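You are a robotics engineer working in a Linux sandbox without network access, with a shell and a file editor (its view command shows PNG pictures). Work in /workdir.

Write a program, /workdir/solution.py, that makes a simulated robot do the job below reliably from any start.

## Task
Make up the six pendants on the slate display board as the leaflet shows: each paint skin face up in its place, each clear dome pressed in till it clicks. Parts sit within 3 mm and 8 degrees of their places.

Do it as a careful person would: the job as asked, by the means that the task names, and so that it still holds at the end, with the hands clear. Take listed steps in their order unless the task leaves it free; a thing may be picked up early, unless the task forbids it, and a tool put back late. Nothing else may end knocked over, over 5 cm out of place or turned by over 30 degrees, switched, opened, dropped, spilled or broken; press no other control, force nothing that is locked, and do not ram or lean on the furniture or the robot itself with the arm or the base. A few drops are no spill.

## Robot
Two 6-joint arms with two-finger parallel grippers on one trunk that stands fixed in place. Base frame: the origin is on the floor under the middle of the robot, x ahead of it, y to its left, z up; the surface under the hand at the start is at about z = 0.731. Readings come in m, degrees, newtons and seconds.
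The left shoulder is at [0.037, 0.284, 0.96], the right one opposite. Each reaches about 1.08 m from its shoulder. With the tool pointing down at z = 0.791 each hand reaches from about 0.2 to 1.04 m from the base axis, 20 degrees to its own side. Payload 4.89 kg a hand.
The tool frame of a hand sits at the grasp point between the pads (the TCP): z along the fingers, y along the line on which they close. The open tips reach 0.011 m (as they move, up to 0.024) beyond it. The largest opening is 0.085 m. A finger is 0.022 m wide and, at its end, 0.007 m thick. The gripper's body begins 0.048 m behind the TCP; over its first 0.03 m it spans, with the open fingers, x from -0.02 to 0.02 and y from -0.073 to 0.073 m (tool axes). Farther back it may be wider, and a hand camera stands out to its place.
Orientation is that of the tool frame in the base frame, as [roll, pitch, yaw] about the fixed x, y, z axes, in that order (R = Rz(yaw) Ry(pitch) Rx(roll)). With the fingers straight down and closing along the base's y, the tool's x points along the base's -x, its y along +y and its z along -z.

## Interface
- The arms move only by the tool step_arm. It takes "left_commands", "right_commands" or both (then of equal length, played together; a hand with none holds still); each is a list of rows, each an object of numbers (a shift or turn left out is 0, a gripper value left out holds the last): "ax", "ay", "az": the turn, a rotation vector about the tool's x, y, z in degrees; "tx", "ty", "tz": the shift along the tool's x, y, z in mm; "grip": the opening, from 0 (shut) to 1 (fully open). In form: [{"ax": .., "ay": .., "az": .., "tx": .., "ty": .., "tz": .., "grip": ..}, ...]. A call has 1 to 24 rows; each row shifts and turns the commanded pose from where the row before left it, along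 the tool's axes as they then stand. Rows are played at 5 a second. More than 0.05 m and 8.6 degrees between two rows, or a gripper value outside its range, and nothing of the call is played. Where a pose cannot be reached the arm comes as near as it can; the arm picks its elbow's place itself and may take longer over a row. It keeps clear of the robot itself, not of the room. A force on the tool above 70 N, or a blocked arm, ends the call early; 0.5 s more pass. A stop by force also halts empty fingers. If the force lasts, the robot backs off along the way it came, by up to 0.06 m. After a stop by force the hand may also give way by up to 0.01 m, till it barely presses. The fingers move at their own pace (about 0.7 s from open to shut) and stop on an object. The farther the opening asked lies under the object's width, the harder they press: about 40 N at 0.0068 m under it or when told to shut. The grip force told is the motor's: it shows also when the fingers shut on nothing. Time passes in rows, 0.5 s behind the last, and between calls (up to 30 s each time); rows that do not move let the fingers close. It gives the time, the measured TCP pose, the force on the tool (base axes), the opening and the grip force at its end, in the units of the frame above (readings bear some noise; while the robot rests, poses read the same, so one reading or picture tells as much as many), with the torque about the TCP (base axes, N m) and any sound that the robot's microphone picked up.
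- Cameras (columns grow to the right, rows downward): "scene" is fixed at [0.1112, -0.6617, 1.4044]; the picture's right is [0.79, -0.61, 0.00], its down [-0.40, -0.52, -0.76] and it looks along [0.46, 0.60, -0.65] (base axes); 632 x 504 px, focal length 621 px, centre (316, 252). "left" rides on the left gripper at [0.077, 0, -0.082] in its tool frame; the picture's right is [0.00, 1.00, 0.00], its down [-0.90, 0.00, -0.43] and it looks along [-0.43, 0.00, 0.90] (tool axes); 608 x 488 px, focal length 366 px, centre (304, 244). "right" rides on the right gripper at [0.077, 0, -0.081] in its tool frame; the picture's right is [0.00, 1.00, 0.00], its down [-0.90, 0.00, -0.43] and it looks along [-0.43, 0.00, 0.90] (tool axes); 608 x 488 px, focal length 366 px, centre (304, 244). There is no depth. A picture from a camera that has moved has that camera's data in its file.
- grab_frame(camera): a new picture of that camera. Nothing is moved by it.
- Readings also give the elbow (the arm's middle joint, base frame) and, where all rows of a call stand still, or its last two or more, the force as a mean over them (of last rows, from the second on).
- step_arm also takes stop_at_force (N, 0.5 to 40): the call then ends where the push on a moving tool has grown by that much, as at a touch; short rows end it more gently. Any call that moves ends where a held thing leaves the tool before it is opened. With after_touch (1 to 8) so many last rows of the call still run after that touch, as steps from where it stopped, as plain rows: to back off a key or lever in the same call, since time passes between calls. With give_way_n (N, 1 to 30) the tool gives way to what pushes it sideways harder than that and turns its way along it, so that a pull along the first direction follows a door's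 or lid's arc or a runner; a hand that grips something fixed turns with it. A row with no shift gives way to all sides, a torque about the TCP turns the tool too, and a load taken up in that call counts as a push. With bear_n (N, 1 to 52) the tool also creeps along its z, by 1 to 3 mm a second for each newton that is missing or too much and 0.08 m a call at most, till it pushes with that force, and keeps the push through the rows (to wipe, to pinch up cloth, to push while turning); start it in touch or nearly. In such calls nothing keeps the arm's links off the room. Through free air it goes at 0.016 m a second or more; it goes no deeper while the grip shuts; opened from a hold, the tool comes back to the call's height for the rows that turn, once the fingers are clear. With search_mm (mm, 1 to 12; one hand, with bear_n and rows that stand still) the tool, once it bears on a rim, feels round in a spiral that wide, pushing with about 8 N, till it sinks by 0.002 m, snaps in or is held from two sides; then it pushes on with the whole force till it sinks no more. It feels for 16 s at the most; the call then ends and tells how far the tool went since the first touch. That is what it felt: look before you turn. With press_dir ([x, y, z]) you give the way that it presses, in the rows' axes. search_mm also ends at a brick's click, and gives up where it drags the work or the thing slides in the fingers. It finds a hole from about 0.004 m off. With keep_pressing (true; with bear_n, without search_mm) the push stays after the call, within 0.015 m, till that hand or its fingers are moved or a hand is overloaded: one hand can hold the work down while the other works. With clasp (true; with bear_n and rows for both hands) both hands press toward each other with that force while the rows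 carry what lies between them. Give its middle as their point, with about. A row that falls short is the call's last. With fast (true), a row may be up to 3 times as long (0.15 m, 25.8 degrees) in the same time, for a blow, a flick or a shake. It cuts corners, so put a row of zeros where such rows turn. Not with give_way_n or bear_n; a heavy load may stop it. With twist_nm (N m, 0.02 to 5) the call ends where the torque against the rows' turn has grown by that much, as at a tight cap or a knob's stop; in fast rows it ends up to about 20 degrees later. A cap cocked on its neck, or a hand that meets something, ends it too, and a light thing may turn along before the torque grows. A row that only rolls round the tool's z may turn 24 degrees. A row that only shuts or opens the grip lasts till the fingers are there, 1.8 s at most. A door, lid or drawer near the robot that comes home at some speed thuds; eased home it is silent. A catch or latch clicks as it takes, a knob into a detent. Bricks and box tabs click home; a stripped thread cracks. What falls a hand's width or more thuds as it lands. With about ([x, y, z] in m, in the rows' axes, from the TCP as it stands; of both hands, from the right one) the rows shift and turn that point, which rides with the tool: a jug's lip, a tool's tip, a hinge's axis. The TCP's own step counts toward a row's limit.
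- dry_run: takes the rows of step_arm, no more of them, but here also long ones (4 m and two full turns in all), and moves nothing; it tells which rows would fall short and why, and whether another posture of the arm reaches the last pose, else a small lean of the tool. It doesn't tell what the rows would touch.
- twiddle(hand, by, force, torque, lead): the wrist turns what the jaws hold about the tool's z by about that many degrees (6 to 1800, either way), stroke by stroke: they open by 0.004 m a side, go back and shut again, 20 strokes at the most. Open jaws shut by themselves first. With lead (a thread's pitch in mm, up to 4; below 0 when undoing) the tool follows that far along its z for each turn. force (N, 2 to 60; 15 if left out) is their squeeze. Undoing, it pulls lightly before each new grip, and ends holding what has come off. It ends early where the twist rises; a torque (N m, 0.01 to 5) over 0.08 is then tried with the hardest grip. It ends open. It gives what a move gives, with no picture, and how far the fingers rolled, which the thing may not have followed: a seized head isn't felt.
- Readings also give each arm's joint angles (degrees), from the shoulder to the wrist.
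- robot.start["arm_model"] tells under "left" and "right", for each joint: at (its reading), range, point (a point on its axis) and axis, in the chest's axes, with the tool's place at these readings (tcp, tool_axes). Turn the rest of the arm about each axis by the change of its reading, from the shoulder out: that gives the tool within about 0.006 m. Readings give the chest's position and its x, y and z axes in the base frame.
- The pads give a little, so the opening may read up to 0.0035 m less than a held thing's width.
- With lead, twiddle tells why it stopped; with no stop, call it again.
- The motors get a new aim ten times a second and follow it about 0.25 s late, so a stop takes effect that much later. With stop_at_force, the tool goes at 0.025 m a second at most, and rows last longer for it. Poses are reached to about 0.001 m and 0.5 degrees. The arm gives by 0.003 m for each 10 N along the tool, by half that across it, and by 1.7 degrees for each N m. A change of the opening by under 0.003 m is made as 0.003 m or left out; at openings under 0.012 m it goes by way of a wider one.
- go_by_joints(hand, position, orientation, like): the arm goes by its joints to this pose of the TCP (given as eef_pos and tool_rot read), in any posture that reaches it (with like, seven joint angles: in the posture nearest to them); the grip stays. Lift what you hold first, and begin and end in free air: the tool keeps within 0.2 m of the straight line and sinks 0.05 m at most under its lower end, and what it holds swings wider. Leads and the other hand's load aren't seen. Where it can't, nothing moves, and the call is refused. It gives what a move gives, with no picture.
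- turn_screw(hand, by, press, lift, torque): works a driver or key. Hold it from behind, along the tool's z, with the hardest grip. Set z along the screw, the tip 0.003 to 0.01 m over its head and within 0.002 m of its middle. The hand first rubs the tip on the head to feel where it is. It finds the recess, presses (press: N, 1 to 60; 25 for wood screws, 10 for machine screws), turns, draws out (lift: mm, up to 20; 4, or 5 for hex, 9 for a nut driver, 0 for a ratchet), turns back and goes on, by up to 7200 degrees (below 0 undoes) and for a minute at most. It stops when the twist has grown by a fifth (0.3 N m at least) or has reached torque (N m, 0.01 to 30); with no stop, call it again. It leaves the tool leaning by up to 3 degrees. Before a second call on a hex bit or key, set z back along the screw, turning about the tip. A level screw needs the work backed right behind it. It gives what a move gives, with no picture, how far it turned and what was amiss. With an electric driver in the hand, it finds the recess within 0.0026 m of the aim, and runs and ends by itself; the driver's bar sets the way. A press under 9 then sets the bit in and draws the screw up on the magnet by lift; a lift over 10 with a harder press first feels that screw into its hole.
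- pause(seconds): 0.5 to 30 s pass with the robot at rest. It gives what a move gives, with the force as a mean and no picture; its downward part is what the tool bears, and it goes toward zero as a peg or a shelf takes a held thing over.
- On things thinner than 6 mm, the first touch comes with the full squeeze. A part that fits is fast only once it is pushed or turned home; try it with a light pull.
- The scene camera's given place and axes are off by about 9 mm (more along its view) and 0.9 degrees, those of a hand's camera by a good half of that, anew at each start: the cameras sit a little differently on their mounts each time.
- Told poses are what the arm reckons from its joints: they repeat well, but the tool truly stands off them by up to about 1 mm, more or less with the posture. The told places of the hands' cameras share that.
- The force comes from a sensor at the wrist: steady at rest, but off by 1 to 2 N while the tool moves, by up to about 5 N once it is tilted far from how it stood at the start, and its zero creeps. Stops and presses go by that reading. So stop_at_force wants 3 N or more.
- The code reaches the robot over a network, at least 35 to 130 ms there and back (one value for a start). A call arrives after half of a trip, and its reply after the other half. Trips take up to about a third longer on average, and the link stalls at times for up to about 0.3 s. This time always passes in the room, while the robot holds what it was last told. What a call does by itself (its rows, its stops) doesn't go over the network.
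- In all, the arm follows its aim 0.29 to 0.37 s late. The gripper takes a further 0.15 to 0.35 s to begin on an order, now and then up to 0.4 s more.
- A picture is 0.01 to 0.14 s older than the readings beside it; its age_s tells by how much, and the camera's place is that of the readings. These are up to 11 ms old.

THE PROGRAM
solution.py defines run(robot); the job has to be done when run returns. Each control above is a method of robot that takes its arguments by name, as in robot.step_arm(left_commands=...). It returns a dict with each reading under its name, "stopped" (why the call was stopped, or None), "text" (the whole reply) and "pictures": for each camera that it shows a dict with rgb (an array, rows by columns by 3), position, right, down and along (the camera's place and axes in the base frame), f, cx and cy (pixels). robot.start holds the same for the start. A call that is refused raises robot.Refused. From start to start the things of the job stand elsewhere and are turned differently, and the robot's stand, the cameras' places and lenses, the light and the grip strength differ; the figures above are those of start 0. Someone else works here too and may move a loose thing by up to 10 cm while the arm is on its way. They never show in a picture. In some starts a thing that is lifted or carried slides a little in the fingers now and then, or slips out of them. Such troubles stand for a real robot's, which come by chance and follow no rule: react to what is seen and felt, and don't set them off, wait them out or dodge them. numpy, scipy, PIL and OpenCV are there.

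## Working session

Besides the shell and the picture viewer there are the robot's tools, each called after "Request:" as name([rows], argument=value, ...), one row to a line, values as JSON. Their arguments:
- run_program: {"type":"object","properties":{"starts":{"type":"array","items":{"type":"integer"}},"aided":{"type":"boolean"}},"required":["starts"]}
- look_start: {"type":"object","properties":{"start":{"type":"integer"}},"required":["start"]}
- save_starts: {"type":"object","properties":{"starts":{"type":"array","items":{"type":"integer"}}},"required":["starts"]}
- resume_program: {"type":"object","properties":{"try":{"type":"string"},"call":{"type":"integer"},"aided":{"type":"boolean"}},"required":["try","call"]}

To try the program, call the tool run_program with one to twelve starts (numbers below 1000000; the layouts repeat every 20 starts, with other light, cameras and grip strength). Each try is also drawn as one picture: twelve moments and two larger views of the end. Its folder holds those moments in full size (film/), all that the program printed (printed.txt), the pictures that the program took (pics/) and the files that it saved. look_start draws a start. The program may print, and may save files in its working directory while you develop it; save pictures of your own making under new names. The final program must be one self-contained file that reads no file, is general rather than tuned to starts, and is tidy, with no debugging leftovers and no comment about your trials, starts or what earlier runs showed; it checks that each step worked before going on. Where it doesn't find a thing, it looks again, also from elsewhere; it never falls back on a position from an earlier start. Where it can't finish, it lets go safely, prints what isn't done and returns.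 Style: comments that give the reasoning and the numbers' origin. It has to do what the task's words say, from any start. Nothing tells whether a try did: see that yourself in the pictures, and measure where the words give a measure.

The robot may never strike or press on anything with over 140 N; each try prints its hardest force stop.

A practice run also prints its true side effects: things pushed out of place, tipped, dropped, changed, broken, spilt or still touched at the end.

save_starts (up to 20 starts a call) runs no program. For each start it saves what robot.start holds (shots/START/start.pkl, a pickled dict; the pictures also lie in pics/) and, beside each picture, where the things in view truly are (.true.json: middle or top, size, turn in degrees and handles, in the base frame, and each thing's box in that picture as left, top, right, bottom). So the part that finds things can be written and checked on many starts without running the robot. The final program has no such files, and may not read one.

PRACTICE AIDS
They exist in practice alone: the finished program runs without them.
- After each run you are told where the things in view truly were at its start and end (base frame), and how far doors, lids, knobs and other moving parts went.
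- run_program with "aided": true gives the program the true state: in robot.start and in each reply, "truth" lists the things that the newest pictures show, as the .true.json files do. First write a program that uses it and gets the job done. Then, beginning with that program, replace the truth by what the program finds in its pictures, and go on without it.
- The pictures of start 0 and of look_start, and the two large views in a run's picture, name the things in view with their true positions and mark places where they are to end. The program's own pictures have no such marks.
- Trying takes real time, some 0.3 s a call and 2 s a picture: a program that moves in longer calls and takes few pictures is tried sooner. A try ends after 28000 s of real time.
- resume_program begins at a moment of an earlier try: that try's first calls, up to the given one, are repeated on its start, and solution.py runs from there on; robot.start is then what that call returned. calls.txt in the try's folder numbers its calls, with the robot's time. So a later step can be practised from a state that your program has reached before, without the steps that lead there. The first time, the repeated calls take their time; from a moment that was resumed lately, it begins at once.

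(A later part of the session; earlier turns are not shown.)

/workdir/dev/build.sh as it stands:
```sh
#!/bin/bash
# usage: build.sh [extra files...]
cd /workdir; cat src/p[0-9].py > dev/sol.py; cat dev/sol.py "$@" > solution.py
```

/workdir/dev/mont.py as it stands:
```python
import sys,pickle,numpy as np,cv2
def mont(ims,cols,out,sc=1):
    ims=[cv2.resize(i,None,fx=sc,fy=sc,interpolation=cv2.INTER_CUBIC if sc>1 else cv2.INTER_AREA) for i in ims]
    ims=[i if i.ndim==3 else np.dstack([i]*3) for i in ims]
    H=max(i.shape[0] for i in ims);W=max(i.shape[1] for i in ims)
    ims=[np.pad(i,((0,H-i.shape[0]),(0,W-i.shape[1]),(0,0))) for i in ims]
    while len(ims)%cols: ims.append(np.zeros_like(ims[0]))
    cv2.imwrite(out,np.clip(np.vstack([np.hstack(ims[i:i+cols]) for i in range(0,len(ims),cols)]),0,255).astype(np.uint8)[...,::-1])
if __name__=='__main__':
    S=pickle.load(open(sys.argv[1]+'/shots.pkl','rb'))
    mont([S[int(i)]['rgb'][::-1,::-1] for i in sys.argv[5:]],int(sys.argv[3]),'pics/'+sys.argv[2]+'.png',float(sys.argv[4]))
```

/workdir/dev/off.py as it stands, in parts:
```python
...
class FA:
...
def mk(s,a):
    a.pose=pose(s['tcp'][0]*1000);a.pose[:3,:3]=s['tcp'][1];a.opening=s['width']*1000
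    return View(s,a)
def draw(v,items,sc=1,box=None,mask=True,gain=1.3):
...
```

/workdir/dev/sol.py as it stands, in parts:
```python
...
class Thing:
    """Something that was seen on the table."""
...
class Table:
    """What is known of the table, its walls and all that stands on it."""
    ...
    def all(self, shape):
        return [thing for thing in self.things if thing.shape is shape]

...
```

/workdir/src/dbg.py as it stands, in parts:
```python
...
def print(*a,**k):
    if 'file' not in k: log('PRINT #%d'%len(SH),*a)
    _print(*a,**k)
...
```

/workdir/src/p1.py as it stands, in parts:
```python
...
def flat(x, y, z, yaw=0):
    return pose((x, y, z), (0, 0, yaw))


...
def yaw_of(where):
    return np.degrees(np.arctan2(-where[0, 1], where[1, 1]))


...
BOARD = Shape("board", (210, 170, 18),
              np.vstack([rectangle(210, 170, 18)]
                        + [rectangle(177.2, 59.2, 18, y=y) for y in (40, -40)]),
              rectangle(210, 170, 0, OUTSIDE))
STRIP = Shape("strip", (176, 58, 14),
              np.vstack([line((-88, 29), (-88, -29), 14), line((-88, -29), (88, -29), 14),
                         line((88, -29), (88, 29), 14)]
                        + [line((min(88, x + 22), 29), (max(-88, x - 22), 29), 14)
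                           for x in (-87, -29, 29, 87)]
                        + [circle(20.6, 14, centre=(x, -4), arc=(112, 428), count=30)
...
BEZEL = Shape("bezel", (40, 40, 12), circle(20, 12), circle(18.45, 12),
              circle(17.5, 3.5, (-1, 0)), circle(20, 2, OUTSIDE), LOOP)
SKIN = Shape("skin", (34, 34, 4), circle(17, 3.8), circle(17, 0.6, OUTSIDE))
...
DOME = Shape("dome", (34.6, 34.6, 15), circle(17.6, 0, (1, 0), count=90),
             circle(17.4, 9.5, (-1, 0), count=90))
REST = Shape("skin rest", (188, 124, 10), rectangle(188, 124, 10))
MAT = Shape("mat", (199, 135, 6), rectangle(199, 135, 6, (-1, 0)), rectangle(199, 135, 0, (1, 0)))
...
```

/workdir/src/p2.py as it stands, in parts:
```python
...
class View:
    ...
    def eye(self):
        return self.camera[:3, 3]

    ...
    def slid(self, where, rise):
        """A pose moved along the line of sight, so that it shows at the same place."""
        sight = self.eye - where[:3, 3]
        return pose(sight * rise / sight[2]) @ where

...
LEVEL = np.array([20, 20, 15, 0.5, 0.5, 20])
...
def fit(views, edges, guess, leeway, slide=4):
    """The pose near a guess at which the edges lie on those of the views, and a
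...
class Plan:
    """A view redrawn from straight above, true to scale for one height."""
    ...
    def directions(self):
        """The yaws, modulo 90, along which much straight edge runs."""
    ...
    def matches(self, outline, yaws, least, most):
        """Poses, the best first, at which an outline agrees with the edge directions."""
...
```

```bash
cd /workdir; ls runs/010_start0; wc runs/010_start0/log.txt; head -150 runs/010_start0/log.txt | cut -c1-200
```

```text
calls.txt
film
film.png
log.txt
pics
printed.txt
shots.pkl
solution.py
  309  4469 25350 runs/010_start0/log.txt
 113.1 calibrate left [ 2.44  3.95  8.29  0.3   0.47 -0.37] on strip (578.4 476.9 730.6 y-60.2 t0.1) TRUE d(0.4 -0.1) foot731 y-60 t0
 113.1 survey z 736.8 board(547,92) strip(577,475) strip(351,108) mat(429,-161) skin rest(591,-163) dome(393,-162) dome(408,-77) dome(354,117) dome(335,-174) dome(370,168) purple(564,-164) bezel(452,4
 113.1 find === upper strip try 1 #31 (351.5 108.1 741.0 y-104.7 t0.5)
 129.0 examine #31 (351.5 108.1 741.0 y-104.7 t0.5) TRUE d(-0.5 -5.9) foot731 y-104 t0
 129.0 pick left cost 1.6 open 72 tool (351.7 107.9 766.7 y-104.7 t0.5) -> (553.9 131.7 775.5 y-9.9 t0.0)
 132.2 measure #32 (351.2 106.9 735.5 y-104.2 t0.4) 0.33 TRUE d(-0.8 -7.1) foot731 y-104 t0
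 132.2 PRINT #33 Trouble: the part looks different from close by
 133.4 find === upper strip try 2 #33 (577.9 475.3 732.1 y-60.3 t0.5)
 136.5 examine #33 (578.4 476.7 731.1 y-60.2 t0.2) TRUE d(0.4 -0.3) foot731 y-60 t0
 136.5 pick left cost 0.7 open 72 tool (578.4 476.6 756.8 y-60.2 t0.2) -> (553.9 131.7 775.5 y-9.9 t0.0)
 140.1 measure #34 (576.5 478.4 735.1 y-60.1 t0.2) 0.36 TRUE d(-1.5 1.4) foot731 y-60 t0
 140.1 PRINT #35 Trouble: the part looks different from close by
 141.2 find === upper strip try 3 #35 (351.5 108.1 741.0 y-104.7 t0.5)
 144.5 examine #35 (351.5 108.1 741.0 y-104.7 t0.5) TRUE d(-0.5 -5.9) foot731 y-104 t0
 144.5 pick left cost 4.4 open 72 tool (351.7 107.9 766.7 y-104.7 t0.5) -> (553.9 131.7 775.5 y-9.9 t0.0)
 147.8 measure #36 (351.2 106.8 736.0 y-104.3 t0.3) 0.30 TRUE d(-0.8 -7.2) foot731 y-104 t0
 147.8 PRINT #37 Trouble: the part looks different from close by
 149.0 find === upper strip try 4 #37 (351.5 108.1 741.0 y-104.7 t0.5)
 150.9 examine #37 (351.5 108.1 741.0 y-104.7 t0.5) TRUE d(-0.5 -5.9) foot731 y-104 t0
 150.9 pick left cost 5.2 open 72 tool (351.7 107.9 766.7 y-104.7 t0.5) -> (553.9 131.7 775.5 y-9.9 t0.0)
 154.2 measure #38 (351.3 107.0 736.3 y-104.2 t0.4) 0.26 TRUE d(-0.7 -7.0) foot731 y-104 t0
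 154.2 PRINT #39 Trouble: the part looks different from close by
 155.5 find === upper strip try 5 #39 (578.4 476.7 731.1 y-60.2 t0.2)
 158.6 examine #39 (578.1 477.2 733.0 y-60.2 t0.8) TRUE d(0.1 0.2) foot731 y-60 t0
 158.6 pick left cost 4.3 open 72 tool (578.2 476.9 758.7 y-60.2 t0.8) -> (553.9 131.7 775.5 y-9.9 t0.0)
 162.0 measure #40 (578.5 479.2 735.4 y-60.4 t0.2) 0.44 TRUE d(0.5 2.2) foot731 y-60 t0
 167.5 lower touch False tips 8.7
 171.8 hold #42 w58.0 at [ 3.08 -0.25 30.42] d [ 3.44 -0.25  5.94] rot [1.85 0.22 0.24] sc 0.22 0.51
 175.5 hold #43 w58.0 at [ 2.63 -0.54 30.01] d [-0.45 -0.29 -0.42] rot [ 0.64 -0.01  0.03] sc 0.55 0.55
 175.5 locate_holder #43 (546.8 94.6 736.1 y-9.9 t0.7) 0.61 TRUE d(-0.2 1.6) foot731 y170 t0
 181.8 hold #44 w58.0 at [ 3.12 -0.36 30.07] d [0.49 0.19 0.06] rot [ 0.09 -0.02 -0.01] sc 0.52 0.53
 189.5 hold #45 w58.0 at [ 2.73 -0.08 29.92] d [-0.38  0.27 -0.15] rot [ 0.28 -0.04 -0.06] sc 0.53 0.54
 191.9 lower touch False tips 22.7 foot 12.0
 196.6 locate_holder #46 (544.4 95.0 736.0 y-9.7 t0.7) 0.67 TRUE d(-2.6 2.0) foot731 y170 t0
 196.6 sits False #46 [ 1.79 -2.08 -1.39 -0.03 -0.05  0.02] 0.46 TRUE d(-5.5 0.1) foot744 y-10 t2
 196.6 PRINT #47 Trouble: the part does not sit in its seat
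 196.6 find === upper strip try 6 #47 (552.5 132.1 749.0 y-9.7 t0.0)
 198.0 examine #47 (558.1 131.3 747.1 y-9.6 t0.9) TRUE d(0.1 -0.7) foot744 y-10 t2
 198.0 pick left cost -0.7 open 72 tool (557.7 131.5 772.8 y-9.6 t0.9) -> (551.1 134.4 774.7 y-9.7 t0.0)
 201.0 measure #48 (555.9 132.8 751.9 y-9.9 t1.0) 0.38 TRUE d(-2.1 0.8) foot744 y-10 t2
 201.0 PRINT #49 Trouble: the part looks different from close by
 201.0 find === upper strip try 7 #49 (558.1 131.3 747.1 y-9.6 t0.9)
 203.0 examine #49 (557.9 131.2 747.2 y-9.6 t1.0) TRUE d(-0.1 -0.8) foot744 y-10 t2
 203.0 pick left cost 3.8 open 72 tool (557.5 131.4 772.9 y-9.6 t1.0) -> (554.1 131.8 769.3 y-10.0 t0.0)
 205.9 measure #50 (558.2 131.4 746.2 y-9.6 t1.5) 0.87 TRUE d(0.2 -0.6) foot744 y-10 t2
 211.5 lower touch False tips 20.1
 215.5 hold #52 w58.0 at [ 0.11  0.18 26.36] d [ 0.25  0.18 -0.04] rot [-0.02 -0.06 -0.03] sc 0.88 0.88
 217.9 hold #53 w58.0 at [-0.18 -0.15 26.53] d [-0.29 -0.34  0.18] rot [-0.01  0.02 -0.02] sc 0.88 0.88
 217.9 locate_holder #53 (547.5 92.6 730.2 y-9.9 t0.1) 0.95 TRUE d(0.5 -0.4) foot731 y170 t0
 222.3 hold #54 w58.0 at [-0.25 -0.23 26.3 ] d [-0.07 -0.08 -0.24] rot [-0.12  0.05  0.02] sc 0.88 0.88
 224.6 lower touch True tips 14.0 foot 6.9
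 229.6 locate_holder #55 (547.1 92.4 730.5 y-10.0 t0.1) 0.93 TRUE d(0.1 -0.6) foot731 y170 t0
 229.6 sits True #55 [-0.37 -0.02  0.61 -0.06  0.25  0.38] 0.94 TRUE d(-0.3 -0.1) foot744 y-10 t0
 229.6 find === lower strip try 1 #56 (351.5 108.1 741.0 y-104.7 t0.5)
 233.2 examine #56 (351.5 108.1 741.0 y-104.7 t0.5) TRUE d(-0.5 -5.9) foot731 y-104 t0
 233.2 pick left cost 2.9 open 71 tool (351.7 107.9 766.7 y-104.7 t0.5) -> (540.2 53.0 769.2 y-10.0 t0.0)
 236.4 measure #57 (351.5 107.3 735.7 y-104.4 t0.7) 0.30 TRUE d(-0.5 -6.7) foot731 y-104 t0
 236.4 PRINT #58 Trouble: the part looks different from close by
 237.7 find === lower strip try 2 #58 (351.5 108.1 741.0 y-104.7 t0.5)
 239.6 examine #58 (351.5 108.1 741.0 y-104.7 t0.5) TRUE d(-0.5 -5.9) foot731 y-104 t0
 239.6 pick left cost 6.4 open 72 tool (351.7 107.9 766.7 y-104.7 t0.5) -> (540.2 53.0 769.2 y-10.0 t0.0)
 242.9 measure #59 (351.5 107.0 735.8 y-104.1 t0.5) 0.29 TRUE d(-0.5 -7.0) foot731 y-104 t0
 242.9 PRINT #60 Trouble: the part looks different from close by
 244.1 find === lower strip try 3 #60 (351.5 108.1 741.0 y-104.7 t0.5)
 246.0 examine #60 (351.5 108.1 741.0 y-104.7 t0.5) TRUE d(-0.5 -5.9) foot731 y-104 t0
 246.0 pick left cost 1.1 open 72 tool (351.7 107.9 766.7 y-104.7 t0.5) -> (540.2 53.0 769.2 y-10.0 t0.0)
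 249.2 measure #61 (351.3 106.6 736.1 y-104.2 t0.5) 0.29 TRUE d(-0.7 -7.4) foot731 y-104 t0
 249.2 PRINT #62 Trouble: the part looks different from close by
 250.4 find === lower strip try 4 #62 (351.5 108.1 741.0 y-104.7 t0.5)
 252.3 examine #62 (351.5 108.1 741.0 y-104.7 t0.5) TRUE d(-0.5 -5.9) foot731 y-104 t0
 252.3 pick left cost 0.4 open 72 tool (351.7 107.9 766.7 y-104.7 t0.5) -> (540.2 53.0 769.2 y-10.0 t0.0)
 255.5 measure #63 (351.1 106.4 735.4 y-104.2 t0.4) 0.27 TRUE d(-0.9 -7.6) foot731 y-104 t0
 255.5 PRINT #64 Trouble: the part looks different from close by
 256.7 find === lower strip try 5 #64 (351.5 108.1 741.0 y-104.7 t0.5)
 258.6 examine #64 (351.5 108.1 741.0 y-104.7 t0.5) TRUE d(-0.5 -5.9) foot731 y-104 t0
 258.6 pick left cost 6.7 open 72 tool (351.7 107.9 766.7 y-104.7 t0.5) -> (540.2 53.0 769.2 y-10.0 t0.0)
 261.7 measure #65 (351.2 106.2 735.6 y-104.2 t0.3) 0.26 TRUE d(-0.8 -7.8) foot731 y-104 t0
 261.7 PRINT #66 Trouble: the part looks different from close by
 262.9 find === lower strip try 6 #66 (351.5 108.1 741.0 y-104.7 t0.5)
 264.8 examine #66 (351.5 108.1 741.0 y-104.7 t0.5) TRUE d(-0.5 -5.9) foot731 y-104 t0
 264.8 pick left cost -0.8 open 72 tool (351.7 107.9 766.7 y-104.7 t0.5) -> (540.2 53.0 769.2 y-10.0 t0.0)
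 267.8 measure #67 (351.5 107.0 735.7 y-104.1 t0.5) 0.27 TRUE d(-0.5 -7.0) foot731 y-104 t0
 267.8 PRINT #68 Trouble: the part looks different from close by
 269.0 find === lower strip try 7 #68 (351.5 108.1 741.0 y-104.7 t0.5)
 270.9 examine #68 (351.5 108.1 741.0 y-104.7 t0.5) TRUE d(-0.5 -5.9) foot731 y-104 t0
 270.9 pick left cost 3.8 open 72 tool (351.7 107.9 766.7 y-104.7 t0.5) -> (540.2 53.0 769.2 y-10.0 t0.0)
 274.0 measure #69 (351.2 106.4 735.8 y-104.2 t0.4) 0.25 TRUE d(-0.8 -7.6) foot731 y-104 t0
 274.0 PRINT #70 Trouble: the part looks different from close by
 275.3 find === lower strip try 8 #70 (351.5 108.1 741.0 y-104.7 t0.5)
 277.2 examine #70 (351.5 108.1 741.0 y-104.7 t0.5) TRUE d(-0.5 -5.9) foot731 y-104 t0
 277.2 pick left cost 2.3 open 72 tool (351.7 107.9 766.7 y-104.7 t0.5) -> (540.2 53.0 769.2 y-10.0 t0.0)
 280.3 measure #71 (351.2 106.1 735.8 y-104.1 t0.3) 0.28 TRUE d(-0.8 -7.9) foot731 y-104 t0
 280.3 PRINT #72 Trouble: the part looks different from close by
 281.5 find === lower strip try 9 #72 (351.5 108.1 741.0 y-104.7 t0.5)
 283.4 examine #72 (351.5 108.1 741.0 y-104.7 t0.5) TRUE d(-0.5 -5.9) foot731 y-104 t0
 283.4 pick left cost -0.2 open 72 tool (351.7 107.9 766.7 y-104.7 t0.5) -> (540.2 53.0 769.2 y-10.0 t0.0)
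 286.5 measure #73 (351.4 107.1 736.1 y-104.2 t0.5) 0.31 TRUE d(-0.6 -6.9) foot731 y-104 t0
 286.5 PRINT #74 Trouble: the part looks different from close by
 287.6 find === lower strip try 10 #74 (351.5 108.1 741.0 y-104.7 t0.5)
 289.6 examine #74 (351.5 108.1 741.0 y-104.7 t0.5) TRUE d(-0.5 -5.9) foot731 y-104 t0
 289.6 pick left cost 5.6 open 72 tool (351.7 107.9 766.7 y-104.7 t0.5) -> (540.2 53.0 769.2 y-10.0 t0.0)
 292.7 measure #75 (351.7 107.1 735.7 y-104.2 t0.4) 0.25 TRUE d(-0.3 -6.9) foot731 y-104 t0
 292.7 PRINT #76 Trouble: the part looks different from close by
 293.9 find === bezel of the red pendant try 1 #76 (557.6 335.5 733.9 y-170.8 t0.1)
 296.4 examine #76 (558.7 334.9 736.9 y-170.8 t0.5) TRUE d(0.6 1.1) foot731 y-169 t0
 296.4 pick left cost 2.4 open 54 tool (559.0 334.9 764.8 y-110.8 t0.5) -> (495.8 137.6 781.4 y50.0 t0.0)
 298.2 measure #77 (557.5 333.3 730.5 y-169.6 t0.2) 0.86 TRUE d(-0.6 -0.4) foot731 y-169 t0
 303.9 lower touch False tips 1.4
 307.6 hold #79 w39.6 at [-0.87  0.01 28.52] d [-0.37  0.01  0.56] rot [-0.07  0.04  0.25] sc 0.74 0.75
 313.7 hold #80 w39.6 at [-0.72 -0.05 28.25] d [ 0.16 -0.05 -0.27] rot [ 0.15 -0.12 -0.91] sc 0.74 0.75
 313.7 locate_holder #80 (553.9 132.2 743.5 y-9.6 t0.1) 0.87 TRUE d(-0.1 0.2) foot744 y-10 t0
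 318.1 hold #81 w39.6 at [-0.29  0.12 28.02] d [ 0.43  0.17 -0.23] rot [-0.03  0.01 -0.11] sc 0.78 0.78
 320.5 lower touch False tips 22.0 foot 16.4
 325.1 locate_holder #82 (553.7 132.1 743.8 y-9.6 t0.2) 0.91 TRUE d(-0.3 0.1) foot744 y-10 t0
 325.1 sits True #82 [ 0.6  -0.22 -0.8   0.05 -0.16 -0.06] 0.90 TRUE d(0.2 -0.7) foot754 y-10 t0
 325.1 find === bezel of the yellow pendant try 1 #83 (462.1 365.0 735.5 y137.2 t1.1)
 328.6 examine #83 (458.9 363.5 736.4 y0.5 t0.6) TRUE d(0.9 -2.2) foot731 y140 t0
 328.6 pick left cost 1.0 open 54 tool (458.9 363.2 764.3 y135.5 t0.6) -> (553.0 128.2 781.7 y125.0 t0.0)
 330.2 measure #84 (459.3 364.3 734.7 y2.0 t0.4) 0.47 TRUE d(1.2 -1.4) foot731 y140 t0
 335.8 lower touch False tips 6.1
 338.1 PRINT #86 Trouble: the fingers did not close on the part
 344.8 find === bezel of the yellow pendant try 2 #87 (357.1 304.6 736.7 y-164.9 t1.1)
 349.0 examine #87 (351.5 301.6 736.6 y-163.2 t0.6) TRUE d(-0.3 -2.0) foot731 y-165 t0
 349.0 pick left cost 3.2 open 54 tool (351.2 301.6 764.5 y91.8 t0.6) -> (553.0 128.2 781.7 y-115.0 t0.0)
 350.6 measure #88 (351.9 303.3 730.0 y-164.8 t0.5) 0.84 TRUE d(0.2 -0.4) foot731 y-165 t0
 358.2 lower touch False tips 1.3
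 362.4 hold #90 w39.6 at [-0.15  0.05 28.28] d [0.11 0.05 0.47] rot [-0.01  0.12  0.45] sc 0.71 0.71
 370.2 hold #91 w39.6 at [-0.43  0.61 27.84] d [-0.28  0.56 -0.45] rot [-0.19  0.07 -0.03] sc 0.70 0.71
 370.2 locate_holder #91 (553.7 131.7 743.6 y-9.6 t0.4) 0.87 TRUE d(-0.3 -0.3) foot744 y-10 t0
 374.6 hold #92 w39.6 at [-0.46  0.25 28.19] d [-0.03 -0.36  0.35] rot [-0.07  0.2  -0.76] sc 0.74 0.74
 377.1 lower touch False tips 21.7 foot 16.0
 381.7 locate_holder #93 (553.7 131.6 743.7 y-9.6 t0.4) 0.92 TRUE d(-0.3 -0.4) foot744 y-10 t0
 381.7 sits True #93 [-0.16 -0.26 -0.6  -0.34 -0.    0.29] 0.91 TRUE d(-0.4 -0.8) foot754 y-10 t0
 381.7 find === bezel of the green pendant try 1 #94 (755.7 387.4 733.7 y-27.0 t0.3)
 389.8 examine #94 (756.2 385.0 737.1 y-29.5 t0.4) TRUE d(-2.6 -1.7) foot731 y-27 t0
 389.8 pick left cost 13.1 open 54 tool (756.4 383.9 766.1 y-74.5 t7.9) -> (610.8 117.1 782.8 y-55.0 t8.0)
 395.0 measure #95 (756.7 385.3 735.0 y-28.2 t0.7) 0.31 TRUE d(-2.2 -1.5) foot731 y-27 t0
 395.0 PRINT #96 Trouble: the part looks different from close by
 396.1 find === bezel of the green pendant try 2 #96 (451.3 439.9 732.3 y-42.8 t0.2)
 398.6 examine #96 (450.0 442.6 737.3 y-45.1 t0.2) TRUE d(-1.7 0.1) foot731 y-44 t0
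 398.6 pick left cost 0.7 open 54 tool (449.9 442.5 765.2 y-75.1 t0.2) -> (610.2 118.0 781.6 y-40.0 t0.0)
 400.2 measure #97 (450.8 441.9 732.3 y-43.9 t0.8) 0.52 TRUE d(-0.9 -0.7) foot731 y-44 t0
 405.9 lower touch False tips 3.6
 409.6 hold #99 w39.6 at [-0.74  0.2  30.33] d [-0.34  0.2   0.04] rot [-0.02 -0.12  0.26] sc 0.76 0.76
 413.5 hold #100 w39.6 at [-0.48  0.21 30.42] d [0.25 0.01 0.09] rot [ 0.14  0.16 -0.06] sc 0.76 0.76
 413.5 locate_holder #100 (554.0 131.8 744.2 y-9.6 t0.3) 0.92 TRUE d(0.0 -0.2) foot744 y-10 t0
 423.5 hold #101 w39.6 at [-0.11  0.   30.17] d [ 0.37 -0.21 -0.26] rot [-0.02  0.03 -0.03] sc 0.79 0.79
 425.9 lower touch False tips 24.8 foot 17.1
 430.4 locate_holder #102 (554.0 131.8 744.7 y-9.6 t0.2) 0.97 TRUE d(0.0 -0.2) foot744 y-10 t0
 430.4 sits True #102 [ 0.36 -0.12 -1.42 -0.27 -0.21  1.35] 0.91 TRUE d(0.6 -0.2) foot754 y-8 t0
```

```bash
cd /workdir; grep -v "^ *[0-9.]* hold" runs/010_start41/log.txt | head -130 | cut -c1-170
```

```text
 110.1 calibrate left [ 2.97 -2.16  2.27  0.18  0.02 -0.66] on strip (296.7 63.1 740.3 y-93.1 t0.1) TRUE d(-0.3 -0.9) foot740 y-93 t0
 110.1 survey z 743.4 board(503,80) strip(298,62) strip(530,322) mat(325,-196) skin rest(528,-189) bezel(355,210) dome(362,40) dome(328,-68) dome(383,-228) dome(212,-253)
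 110.1 find === upper strip try 1 #31 (530.8 322.1 743.3 y-87.3 t0.9)
 125.1 PRINT #32 Trouble: the part is no longer where it was seen
 125.1 find === upper strip try 2 #32 (298.4 62.9 743.1 y-93.4 t0.9)
 129.8 examine #32 (296.6 63.1 741.1 y-93.1 t0.3) TRUE d(-0.4 -0.9) foot740 y-93 t0
 129.8 pick left cost 0.2 open 72 tool (296.6 62.9 766.9 y-93.1 t0.3) -> (542.8 85.8 782.1 y-82.1 t0.0)
 132.9 measure #33 (296.9 63.2 740.3 y-93.1 t0.2) 0.70 TRUE d(-0.1 -0.8) foot740 y-93 t0
 138.6 lower touch False tips 7.1
 145.5 locate_holder #36 (503.5 81.0 740.7 y-82.2 t0.4) 0.87 TRUE d(0.5 -1.0) foot740 y98 t0
 157.7 lower touch True tips 21.1 foot 14.6
 163.9 lower touch False tips 16.2 foot 9.8
 168.7 locate_holder #39 (503.3 80.8 740.4 y-82.1 t0.0) 0.92 TRUE d(0.3 -1.2) foot740 y98 t0
 168.7 sits True #39 [ 0.42  0.59  0.72 -0.06  0.2   0.06] 0.89 TRUE d(0.5 -1.1) foot753 y-82 t0
 266.1 find === lower strip try 1 #60 (533.0 323.8 741.4 y-87.5 t0.9)
 270.7 examine #60 (531.8 323.8 741.0 y-87.2 t0.4) TRUE d(0.8 -1.2) foot740 y-87 t0
 270.7 pick left cost 0.3 open 72 tool (531.7 324.0 766.7 y92.8 t0.4) -> (463.3 75.8 779.2 y97.9 t0.0)
 274.0 measure #61 (531.5 323.4 740.6 y-87.2 t0.3) 0.70 TRUE d(0.5 -1.6) foot740 y-87 t0
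 279.7 lower touch False tips 8.3
 286.9 locate_holder #64 (502.6 80.5 740.0 y-82.1 t0.0) 0.76 TRUE d(-0.4 -1.5) foot740 y98 t0
 297.6 lower touch False tips 17.5 foot 9.8
 302.6 locate_holder #66 (502.6 80.7 740.3 y-82.1 t0.2) 0.81 TRUE d(-0.4 -1.3) foot740 y98 t0
 302.6 sits True #66 [ 0.33  0.61  0.95  0.05 -0.32 -0.  ] 0.91 TRUE d(-0.4 -1.1) foot753 y-82 t0
 302.6 find === bezel of the red pendant try 1 #67 (660.7 273.1 741.2 y12.4 t0.1)
 305.5 examine #67 (661.0 272.6 740.6 y15.3 t0.0) TRUE d(-0.2 -1.8) foot740 y14 t0
 305.5 pick left cost 3.9 open 54 tool (661.0 272.6 768.5 y75.3 t0.0) -> (531.6 142.8 791.3 y-22.1 t0.0)
 307.0 measure #68 (661.1 272.7 739.8 y14.0 t0.3) 0.76 TRUE d(-0.0 -1.7) foot740 y14 t0
 312.9 lower touch False tips 3.6
 323.4 locate_holder #71 (543.0 85.8 753.3 y-82.1 t0.3) 0.83 TRUE d(0.0 -1.2) foot753 y-82 t0
 334.5 lower touch False tips 24.6 foot 19.9
 339.0 locate_holder #74 (543.0 86.0 754.0 y-82.0 t0.6) 0.76 TRUE d(-0.0 -1.0) foot753 y-82 t0
 339.0 sits True #74 [ 0.46  0.28 -1.23  0.08 -0.28 -0.31] 0.87 TRUE d(-0.0 -0.8) foot763 y-82 t0
 339.0 find === bezel of the yellow pendant try 1 #75 (354.5 213.2 741.8 y57.3 t0.1)
 341.3 examine #75 (354.0 213.4 740.5 y57.3 t0.2) TRUE d(-0.1 -1.1) foot740 y58 t0
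 341.3 pick left cost 1.6 open 54 tool (354.0 213.5 768.4 y-17.7 t0.2) -> (539.0 85.5 791.9 y-157.1 t0.0)
 343.1 measure #76 (354.3 213.3 739.2 y57.8 t0.9) 0.79 TRUE d(0.2 -1.1) foot740 y58 t0
 348.7 lower touch False tips 3.8
 359.2 locate_holder #79 (543.3 85.9 753.4 y-82.1 t0.4) 0.81 TRUE d(0.3 -1.1) foot753 y-82 t0
 374.1 lower touch False tips 24.8 foot 20.2
 378.8 locate_holder #82 (543.1 85.9 753.4 y-82.1 t0.7) 0.85 TRUE d(0.1 -1.1) foot753 y-82 t0
 378.8 sits True #82 [-0.11 -0.24 -0.57 -0.3  -0.09  0.13] 0.89 TRUE d(-0.3 -0.9) foot763 y-82 t0
 378.8 find === bezel of the green pendant try 1 #83 (447.1 263.6 740.2 y75.3 t0.1)
 381.2 examine #83 (448.3 263.7 740.8 y75.3 t0.2) TRUE d(0.6 -0.1) foot740 y76 t0
 381.2 pick left cost 2.1 open 54 tool (448.3 263.8 768.7 y-149.7 t0.2) -> (547.2 27.9 791.2 y52.9 t0.0)
 383.1 measure #84 (448.1 263.6 740.0 y75.8 t0.7) 0.81 TRUE d(0.5 -0.3) foot740 y76 t0
 388.9 lower touch False tips 5.0
 401.0 locate_holder #87 (542.2 85.5 754.0 y-82.1 t0.5) 0.77 TRUE d(-0.8 -1.5) foot753 y-82 t0
 408.0 lower touch False tips 25.5 foot 19.6
 412.8 locate_holder #89 (542.5 85.3 754.5 y-82.2 t0.7) 0.89 TRUE d(-0.5 -1.7) foot753 y-82 t0
 412.8 sits False #89 [-0.03  0.37 -2.02  0.07  0.09  0.28] 0.87 TRUE d(-0.4 -0.9) foot763 y-82 t0
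 412.8 PRINT #90 Trouble: the part does not sit in its seat
 412.8 find === bezel of the green pendant try 2 #90 (546.8 27.4 764.5 y-81.8 t0.0)
 414.3 PRINT #91 Trouble: the part is no longer where it was seen
 414.3 find === bezel of the green pendant try 3 #91 (264.4 228.3 740.9 y-41.6 t0.2)
 417.4 examine #91 (263.1 227.8 743.3 y-41.9 t0.5) TRUE d(-1.6 -1.7) foot740 y-43 t0
 417.4 pick left cost 3.5 open 54 tool (263.0 227.6 771.2 y18.1 t0.5) -> (546.4 27.3 792.3 y-22.1 t0.0)
 419.1 measure #92 (264.1 228.4 740.3 y-42.9 t0.4) 0.71 TRUE d(-0.6 -1.1) foot740 y-43 t0
 425.0 lower touch False tips 4.9
 433.2 locate_holder #95 (542.8 86.1 753.5 y-82.1 t0.4) 0.83 TRUE d(-0.2 -0.9) foot753 y-82 t0
 439.1 lower touch True tips 39.7 foot 30.2
 442.3 lower touch True tips 39.5 foot 30.3
 452.0 lower touch True tips 33.4 foot 25.9
 466.9 lower touch True tips 33.5 foot 29.6
 476.0 lower touch True tips 33.4 foot 29.7
 498.8 lower touch True tips 32.7 foot 31.9
 507.9 lower touch True tips 31.8 foot 31.3
 511.2 lower touch True tips 32.1 foot 31.8
 515.6 locate_holder #108 (542.5 86.4 754.0 y-82.2 t0.8) 0.76 TRUE d(-0.5 -0.6) foot753 y-82 t0
 515.6 sits False #108 [-0.13  0.65  1.74 -0.03 -0.21  0.43] 0.41 TRUE d(-2.2 0.3) foot773 y-82 t4 TRUE d(-1.2 -0.8) foot763 y-83 t0
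 515.6 PRINT #109 Trouble: the part does not sit in its seat
 515.6 find === bezel of the green pendant try 4 #109 (547.0 28.7 764.0 y-81.7 t0.0)
 518.8 PRINT #110 Trouble: the part is no longer where it was seen
 518.8 find === bezel of the green pendant try 5 #110 (292.8 338.5 741.1 y-44.0 t0.4)
 550.7 calibrate right [ 0.97 -1.37 -0.5  -0.59 -0.01  0.2 ] on strip (464.4 76.0 753.5 y-82.1 t0.1) TRUE d(0.4 -0.0) foot753 y-82 t0
 553.8 examine #117 (294.4 340.9 740.7 y-44.8 t0.2) TRUE d(0.8 0.3) foot740 y-45 t0
 553.8 pick right cost 0.6 open 54 tool (294.3 340.9 768.6 y-44.8 t0.2) -> (546.4 28.4 791.9 y-82.1 t0.0)
 555.3 measure #118 (294.6 340.8 740.1 y-44.7 t0.3) 0.66 TRUE d(1.0 0.2) foot740 y-45 t0
 558.2 PRINT #119 Trouble: the arm fell short of its goal
 559.6 find === bezel of the green pendant try 6 #119 (452.9 437.8 742.0 y90.6 t0.1)
 561.4 PRINT #119 Trouble: the arm fell short of its goal
 561.4 find === bezel of the green pendant try 7 #119 (294.6 340.8 740.1 y-44.7 t0.3)
 563.0 PRINT #119 Trouble: the arm fell short of its goal
 563.0 find === bezel of the green pendant try 8 #119 (452.9 437.8 742.0 y90.6 t0.1)
 564.9 PRINT #119 Trouble: the arm fell short of its goal
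 564.9 find === bezel of the green pendant try 9 #119 (294.6 340.8 740.1 y-44.7 t0.3)
 566.2 examine #119 (293.8 341.1 742.2 y-45.1 t0.3) TRUE d(0.2 0.5) foot740 y-45 t0
 566.2 pick right cost -3.6 open 54 tool (293.7 341.2 770.1 y-45.1 t0.3) -> (546.4 28.4 791.9 y-82.1 t0.0)
 567.8 measure #120 (294.6 340.8 739.7 y-44.9 t0.2) 0.61 TRUE d(1.0 0.2) foot740 y-45 t0
 570.8 PRINT #121 Trouble: the arm fell short of its goal
 572.1 find === bezel of the green pendant try 10 #121 (452.9 437.8 742.0 y90.6 t0.1)
 574.0 PRINT #121 Trouble: the arm fell short of its goal
 574.0 find === bezel of the blue pendant try 1 #121 (294.6 340.8 739.7 y-44.9 t0.2)
 575.6 PRINT #121 Trouble: the arm fell short of its goal
 575.6 find === bezel of the blue pendant try 2 #121 (452.9 437.8 742.0 y90.6 t0.1)
 577.5 PRINT #121 Trouble: the arm fell short of its goal
 577.5 find === bezel of the blue pendant try 3 #121 (294.6 340.8 739.7 y-44.9 t0.2)
 578.5 PRINT #121 Trouble: the arm fell short of its goal
 578.5 find === bezel of the blue pendant try 4 #121 (452.9 437.8 742.0 y90.6 t0.1)
 580.3 PRINT #121 Trouble: the arm fell short of its goal
 580.3 find === bezel of the blue pendant try 5 #121 (294.6 340.8 739.7 y-44.9 t0.2)
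 581.9 examine #121 (294.0 340.8 740.7 y-44.8 t0.1) TRUE d(0.4 0.2) foot740 y-45 t0
 581.9 pick right cost -3.3 open 54 tool (294.0 340.9 768.5 y-74.8 t0.1) -> (452.5 132.9 791.4 y-112.1 t0.0)
 583.4 measure #122 (294.4 340.7 739.9 y-44.6 t0.4) 0.57 TRUE d(0.8 0.1) foot740 y-45 t0
 586.3 PRINT #123 Trouble: the arm fell short of its goal
 587.6 find === bezel of the blue pendant try 6 #123 (294.4 340.7 739.9 y-44.6 t0.4)
 589.6 PRINT #123 Trouble: the arm fell short of its goal
 589.6 find === bezel of the blue pendant try 7 #123 (452.9 437.8 742.0 y90.6 t0.1)
 591.5 PRINT #123 Trouble: the arm fell short of its goal
 591.5 find === bezel of the blue pendant try 8 #123 (294.4 340.7 739.9 y-44.6 t0.4)
 592.4 PRINT #123 Trouble: the arm fell short of its goal
 592.4 find === bezel of the blue pendant try 9 #123 (452.9 437.8 742.0 y90.6 t0.1)
 594.5 PRINT #123 Trouble: the arm fell short of its goal
 594.5 find === bezel of the blue pendant try 10 #123 (294.4 340.7 739.9 y-44.6 t0.4)
 596.4 PRINT #123 Trouble: the arm fell short of its goal
 596.4 find === bezel of the purple pendant try 1 #123 (452.9 437.8 742.0 y90.6 t0.1)
 606.5 examine #123 (452.1 439.9 740.5 y90.2 t0.2) TRUE d(0.3 -0.1) foot740 y90 t0
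 606.5 pick left cost -1.3 open 54 tool (452.0 439.9 768.4 y-14.8 t0.2) -> (460.4 75.4 791.4 y172.9 t0.0)
 608.1 measure #124 (452.4 439.9 739.3 y90.5 t0.8) 0.77 TRUE d(0.6 -0.1) foot740 y90 t0
 614.0 lower touch False tips 3.7
 625.2 locate_holder #127 (463.8 75.2 753.2 y-82.1 t0.4) 0.81 TRUE d(-0.2 -0.8) foot753 y-82 t0
 640.1 lower touch False tips 24.6 foot 19.5
 644.6 locate_holder #130 (463.8 75.5 753.3 y-82.1 t0.5) 0.81 TRUE d(-0.2 -0.5) foot753 y-82 t0
 644.6 sits True #130 [ 0.   -0.57 -0.43 -0.43  0.17  0.03] 0.91 TRUE d(0.1 -0.5) foot763 y-82 t0
 644.6 find === bezel of the pink pendant try 1 #131 (294.4 340.7 739.9 y-44.6 t0.4)
 659.2 PRINT #131 Trouble: the arm fell short of its goal
 659.2 find === bezel of the pink pendant try 2 #131 (294.4 340.7 739.9 y-44.6 t0.4)
 660.2 PRINT #131 Trouble: the arm fell short of its goal
 660.2 find === bezel of the pink pendant try 3 #131 (294.4 340.7 739.9 y-44.6 t0.4)
 661.1 PRINT #131 Trouble: the arm fell short of its goal
 661.1 find === bezel of the pink pendant try 4 #131 (294.4 340.7 739.9 y-44.6 t0.4)
```

```bash
cd /workdir; cat >> dev/off.py <<'E'
def load(run):
    S=[]
    with open('/workdir/runs/%s/shots.pkl'%run,'rb') as f:
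        while True:
            try: S.append(pickle.load(f))
            except Exception: return S
SHAPES={s.name:s for s in (BOARD,STRIP,BEZEL,SKIN,DOME,REST,MAT)}
def state(s):
    v=mk(s,FA(s['cal'],s['calibrated']));t=Table();t.z=s['z'];t.frame,t.low,t.high,t.leaflets=s['frame'];t.surveyed=True
    for n,w,c,se in s['things']:
        th=Thing(SHAPES[n],w,c);th.seated=se;t.things.append(th)
    return v,t
E
cat > dev/v.py <<'E'
from off import *
# usage: v.py out cols scale run:idx,idx ...
ims=[]
for a in sys.argv[4:]:
    r,ii=a.split(':');S=load(r)
    for i in ii.split(','):
        s=S[int(i)];v,t=state(s)
        im=np.ascontiguousarray(draw(v,[(th.shape.edges,th.pose) for th in t.things],1,gain=1.2)[::-1,::-1])
        cv2.putText(im,'%s #%s %s'%(r,i,s['why'][-30:]),(5,20),0,.6,(255,255,255),2);ims.append(im)
mont(ims,int(sys.argv[2]),'/workdir/pics/%s.png'%sys.argv[1],float(sys.argv[3]))
E
cd dev; python v.py a 2 1 010_start0:31,33 010_start41:31,32
```

```text
(no output)
```

View /workdir/pics/a.png

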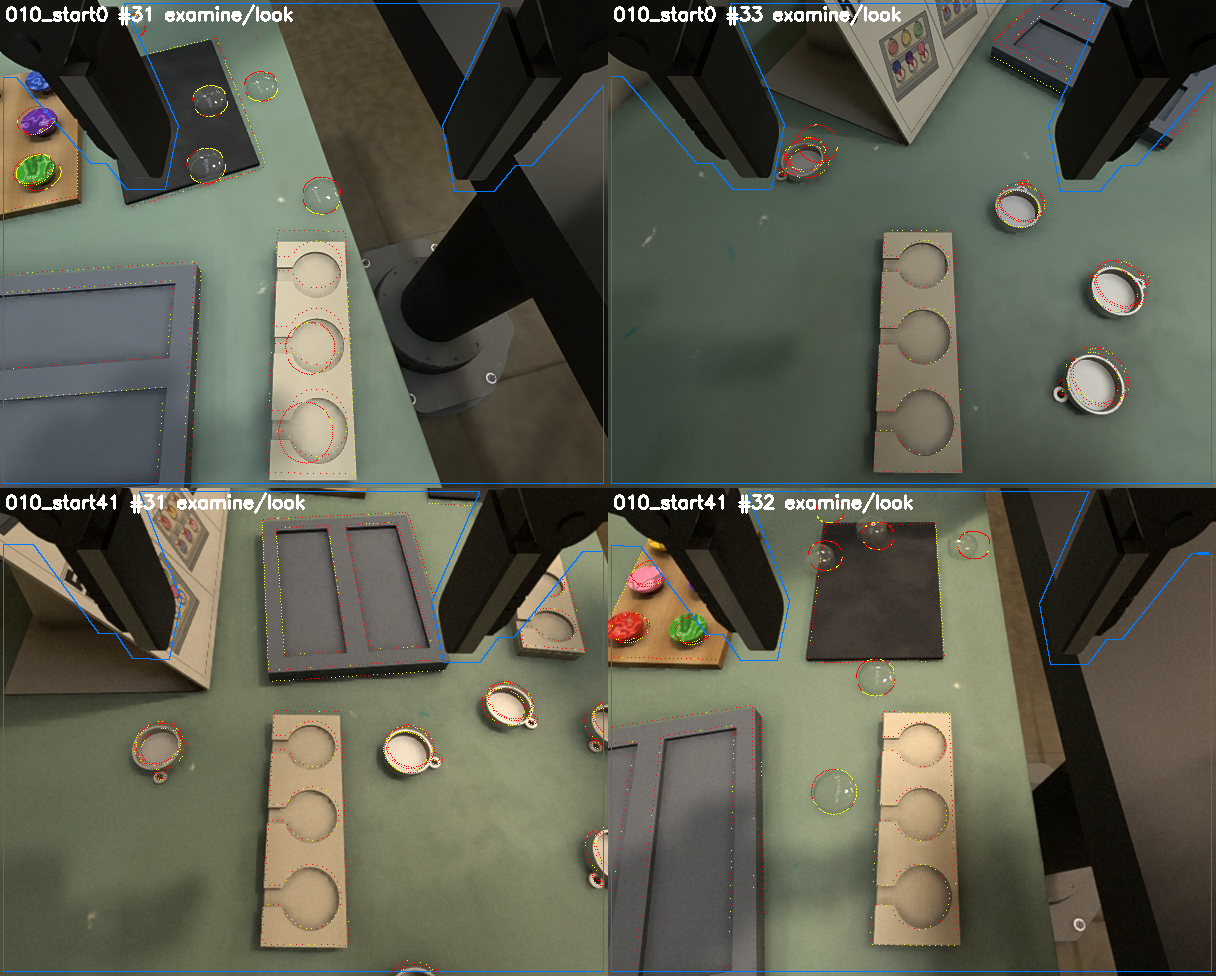

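```bash
cd /workdir/dev; cat > t20.py <<'E'
from off import *
for r,i,z in (('010_start0',31,731),('010_start41',31,740)):
  for zz in (None,z):
    v,t=state(load(r)[i])
    if zz: t.z=zz
    plan=Plan(v,t.z+13,(v.eye[2]-t.z)/170);d=plan.directions();print(r,t.z,d,[yaw_of(x.pose)%90 for x in t.all(STRIP)])
    yaws=[sum(a) for a in itertools.product(d,(0,90),(0,180))]
    for g in plan.matches(STRIP.outline,yaws,.25,4):
        print(g[:3,3],yaw_of(g),[round(fit([v],STRIP.edges,v.slid(g,rise)@flat(0,0,0,turn),LEVEL)[1],2) for rise in (0,-12,12,24) for turn in (0,180)])
E
python t20.py
```

```text
010_start0 736.7611419873036 [80  0 13 37 56 63 59] [np.float64(29.68051292222217), np.float64(75.27534172231805)]
[352.24 114.18 735.76] -100.0 [0.36, 0.25, 0.39, 0.24, 0.32, 0.24, 0.27, 0.25]
[366.13 169.72 735.76] -100.0 [0.37, 0.22, 0.38, 0.21, 0.34, 0.26, 0.25, 0.26]
[341.83  56.9  735.76] -100.0 [0.28, 0.18, 0.27, 0.18, 0.28, 0.2, 0.25, 0.21]
[414.73 117.65 735.76] 80.0 [0.39, 0.31, 0.35, 0.33, 0.37, 0.28, 0.32, 0.29]
010_start0 731 [ 0 80 13 37 55 44 58] [np.float64(29.68051292222217), np.float64(75.27534172231805)]
[351.63 112.96 730.  ] -100.0 [0.44, 0.24, 0.37, 0.23, 0.34, 0.26, 0.32, 0.24]
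[365.79 169.59 730.  ] -100.0 [0.42, 0.21, 0.39, 0.23, 0.36, 0.22, 0.27, 0.26]
[341.01  56.33 730.  ] -100.0 [0.34, 0.17, 0.28, 0.19, 0.27, 0.21, 0.26, 0.23]
[526.83  51.02 730.  ] -10.000000000000002 [0.4, 0.37, 0.36, 0.31, 0.47, 0.46, 0.38, 0.37]
010_start41 743.3961396756715 [ 8 59 84 16 38 50 28] [np.float64(86.64274550167023), np.float64(2.73758703315184)]
[531.35 324.4  742.4 ] -82.0 [0.36, 0.3, 0.31, 0.25, 0.29, 0.23, 0.28, 0.22]
[524.42 381.61 742.4 ] -82.0 [0.38, 0.21, 0.33, 0.28, 0.28, 0.22, 0.24, 0.21]
[540.02 267.19 742.4 ] -82.0 [0.31, 0.21, 0.24, 0.22, 0.27, 0.23, 0.23, 0.22]
[297.3   64.34 742.4 ] -96.0 [0.87, 0.58, 0.87, 0.6, 0.62, 0.49, 0.65, 0.51]
010_start41 740 [ 8 59 84 17 39 50 46] [np.float64(86.64274550167023), np.float64(2.73758703315184)]
[532.95 323.5  739.  ] -82.0 [0.37, 0.22, 0.31, 0.23, 0.34, 0.24, 0.27, 0.21]
[524.18 381.37 739.  ] -82.0 [0.39, 0.3, 0.31, 0.24, 0.36, 0.22, 0.3, 0.22]
[534.7  265.63 739.  ] -82.0 [0.36, 0.3, 0.29, 0.22, 0.29, 0.27, 0.29, 0.25]
[543.47  97.28 739.  ] 98.0 [0.47, 0.44, 0.42, 0.41, 0.49, 0.47, 0.51, 0.49]
```

```bash
cd /workdir; python - <<'E'
import pickle
s=pickle.load(open('shots/1/start.pkl','rb'))
for k in ('left','right'): print(k,s['arm_model'][k]['range'],s['arm_model'][k]['at'])
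E
awk '$0 ~ / 55[5-9]\./' runs/010_start41/calls.txt | cut -c1-400 | head -8
```

```text
left [[-170.0, 170.0], [-95.0, 112.0], [0.0, 0.0], [2.0, 164.0], [-66.0, 273.0], [-170.0, 170.0], [-175.0, 175.0]] [-9.86, 1.27, 0.0, 100.01, 101.25, 90.0, -9.87]
right [[-170.0, 170.0], [-95.0, 112.0], [0.0, 0.0], [2.0, 164.0], [-66.0, 273.0], [-170.0, 170.0], [-175.0, 175.0]] [3.26, 17.32, 0.0, 82.52, 99.86, 89.98, 3.26]
340 555.3 s step_arm
341 555.4 s grab_frame
342 557.3 s step_arm
343 558.2 s step_arm
344 559.6 s step_arm
```

```bash
cd /workdir; cat > src/x_probe.py <<'E'


def run(robot):
    s=robot.start
    print({k:s[k] for k in s if 'joint' in k or 'eef' in k or 'elbow' in k})
    r=robot.dry_run(right_commands=[dict(tz=10)]*4);print(r['text'][:900])
    r=robot.step_arm(right_commands=[dict(tz=2)]*2);print(r['text'][:900])
E
dev/build.sh src/x_probe.py
```

```text
(no output)
```

Request:
resume_program(try="010_start41", call=342)

```text
start 41: the program ran to its end; ended at 559 s after 2 calls; force stops 0; side effects: none; picture: runs/011_start41/film.png
truly, at the start (base frame, m): slate display board middle [0.503, 0.082, 0.749], turned 98.0 degrees; display strip middle [0.297, 0.064, 0.747], turned -93.0 degrees; display strip middle [0.531, 0.325, 0.747], turned -87.0 degrees; red paint skin disc middle [0.568, -0.128, 0.761], turned -95.0 degrees; pendant bezel middle [0.443, 0.265, 0.746], turned 76.0 degrees; yellow paint skin disc middle [0.558, -0.251, 0.761], turned -95.0 degrees; pendant bezel middle [0.35, 0.217, 0.746], turned 58.0 degrees; green paint skin disc middle [0.506, -0.123, 0.761], turned -95.0 degrees; pendant bezel middle [0.447, 0.44, 0.746], turned 90.0 degrees; blue paint skin disc middle [0.497, -0.246, 0.761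], turned -95.0 degrees; purple paint skin disc middle [0.501, -0.185, 0.761], turned -95.0 degrees; pendant bezel middle [0.66, 0.279, 0.746], turned 14.0 degrees; pink paint skin disc middle [0.563, -0.189, 0.761], turned -95.0 degrees; clear dome middle [0.362, 0.041, 0.748], turned -108.0 degrees; clear dome middle [0.403, -0.367, 0.748], turned 61.0 degrees; clear dome middle [0.332, -0.269, 0.754], turned -117.0 degrees
truly, at the end (base frame, m): slate display board middle [0.503, 0.082, 0.749], turned 98.0 degrees; display strip middle [0.543, 0.087, 0.76], turned -82.0 degrees; display strip middle [0.464, 0.076, 0.76], turned -82.0 degrees; pendant bezel middle [0.554, 0.029, 0.781], turned -82.0 degrees; red paint skin disc middle [0.568, -0.128, 0.761], turned -95.0 degrees; pendant bezel middle [0.553, 0.03, 0.769], turned -83.0 degrees; yellow paint skin disc middle [0.558, -0.251, 0.761], turned -95.0 degrees; pendant bezel middle [0.544, 0.087, 0.769], turned -82.0 degrees; green paint skin disc middle [0.506, -0.123, 0.761], turned -95.0 degrees; pendant bezel middle [0.447, 0.44, 0.746], turned 90.0 degrees; blue paint skin disc middle [0.497, -0.246, 0.761], turned -95.0 degrees; pendant bezel middle [0.297, 0.344, 0.746], turned -45.0 degrees; purple paint skin disc middle [0.501, -0.185, 0.761], turned -95.0 degrees; pendant bezel middle [0.536, 0.145, 0.769], turned -82.0 degrees; pink paint skin disc middle [0.563, -0.189, 0.761], turned -95.0 degrees; clear dome middle [0.362, 0.041, 0.748], turned -108.0 degrees
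{'left_eef_pos': [0.4522, 0.6195, 1.0728], 'left_joint angles': [-44.7, -9.0, 0.0, 108.5, 99.3, 90.0, -17.7], 'left_elbow': [0.0169, 0.368, 1.3801], 'right_eef_pos': [0.2961, 0.3392, 0.8104], 'right_joint angles': [63.0, 51.3, 0.0, 65.1, 116.5, 90.1, 107.7], 'right_elbow': [0.2041, -0.1212, 1.2261], "right joints allow a turn about the tool's z of": [60.0, -10.0]}
right hand would fall short: row 1, 2, 3, 4 (row 1: the arm would meet the other arm; short by 0.008 m and 0.0 degrees; no clear posture reaches the last pose from here; it does with the tool turned by [-11.0, 11.0, 0.0] degrees about the base axes)
time: 558.5
left_eef_pos: [0.4522, 0.6195, 1.0728]
left_tool_rot: [-179.9, -0.2, -153.0]
left_ft_force: [0.9, -0.8, -0.5]
left_torque: [0.1, 0.11, 0.0]
left_width: 0.0853
left_grasp_force: 0.0
left_joint angles: [-44.7, -9.0, 0.0, 108.5, 99.3, 90.0, -17.7]
left_elbow: [0.0169, 0.368, 1.3801]
right_eef_pos: [0.2961, 0.3392, 0.8074]
right_tool_rot: [179.8, 0.0, 135.3]
right_ft_force: [-0.1, 0.6, 0.5]
right_torque: [-0.08, -0.03, 0.01]
right_width: 0.0539
right_grasp_force: 0.0
right_joint angles: [63.0, 51.5, 0.0, 65.2, 116.8, 90.1, 107.7]
right_elbow: [0.2041, -0.12, 1.2249]
right joints allow a turn about the tool's z of: [60.0, -10.0]
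chest position: [0.0001, -0.0001, 0.96]
chest axes: [[1.0, 0.0, 0.0], [0.0, 1.0, 0.0], [0.0, 0.0, 1.0]]
```

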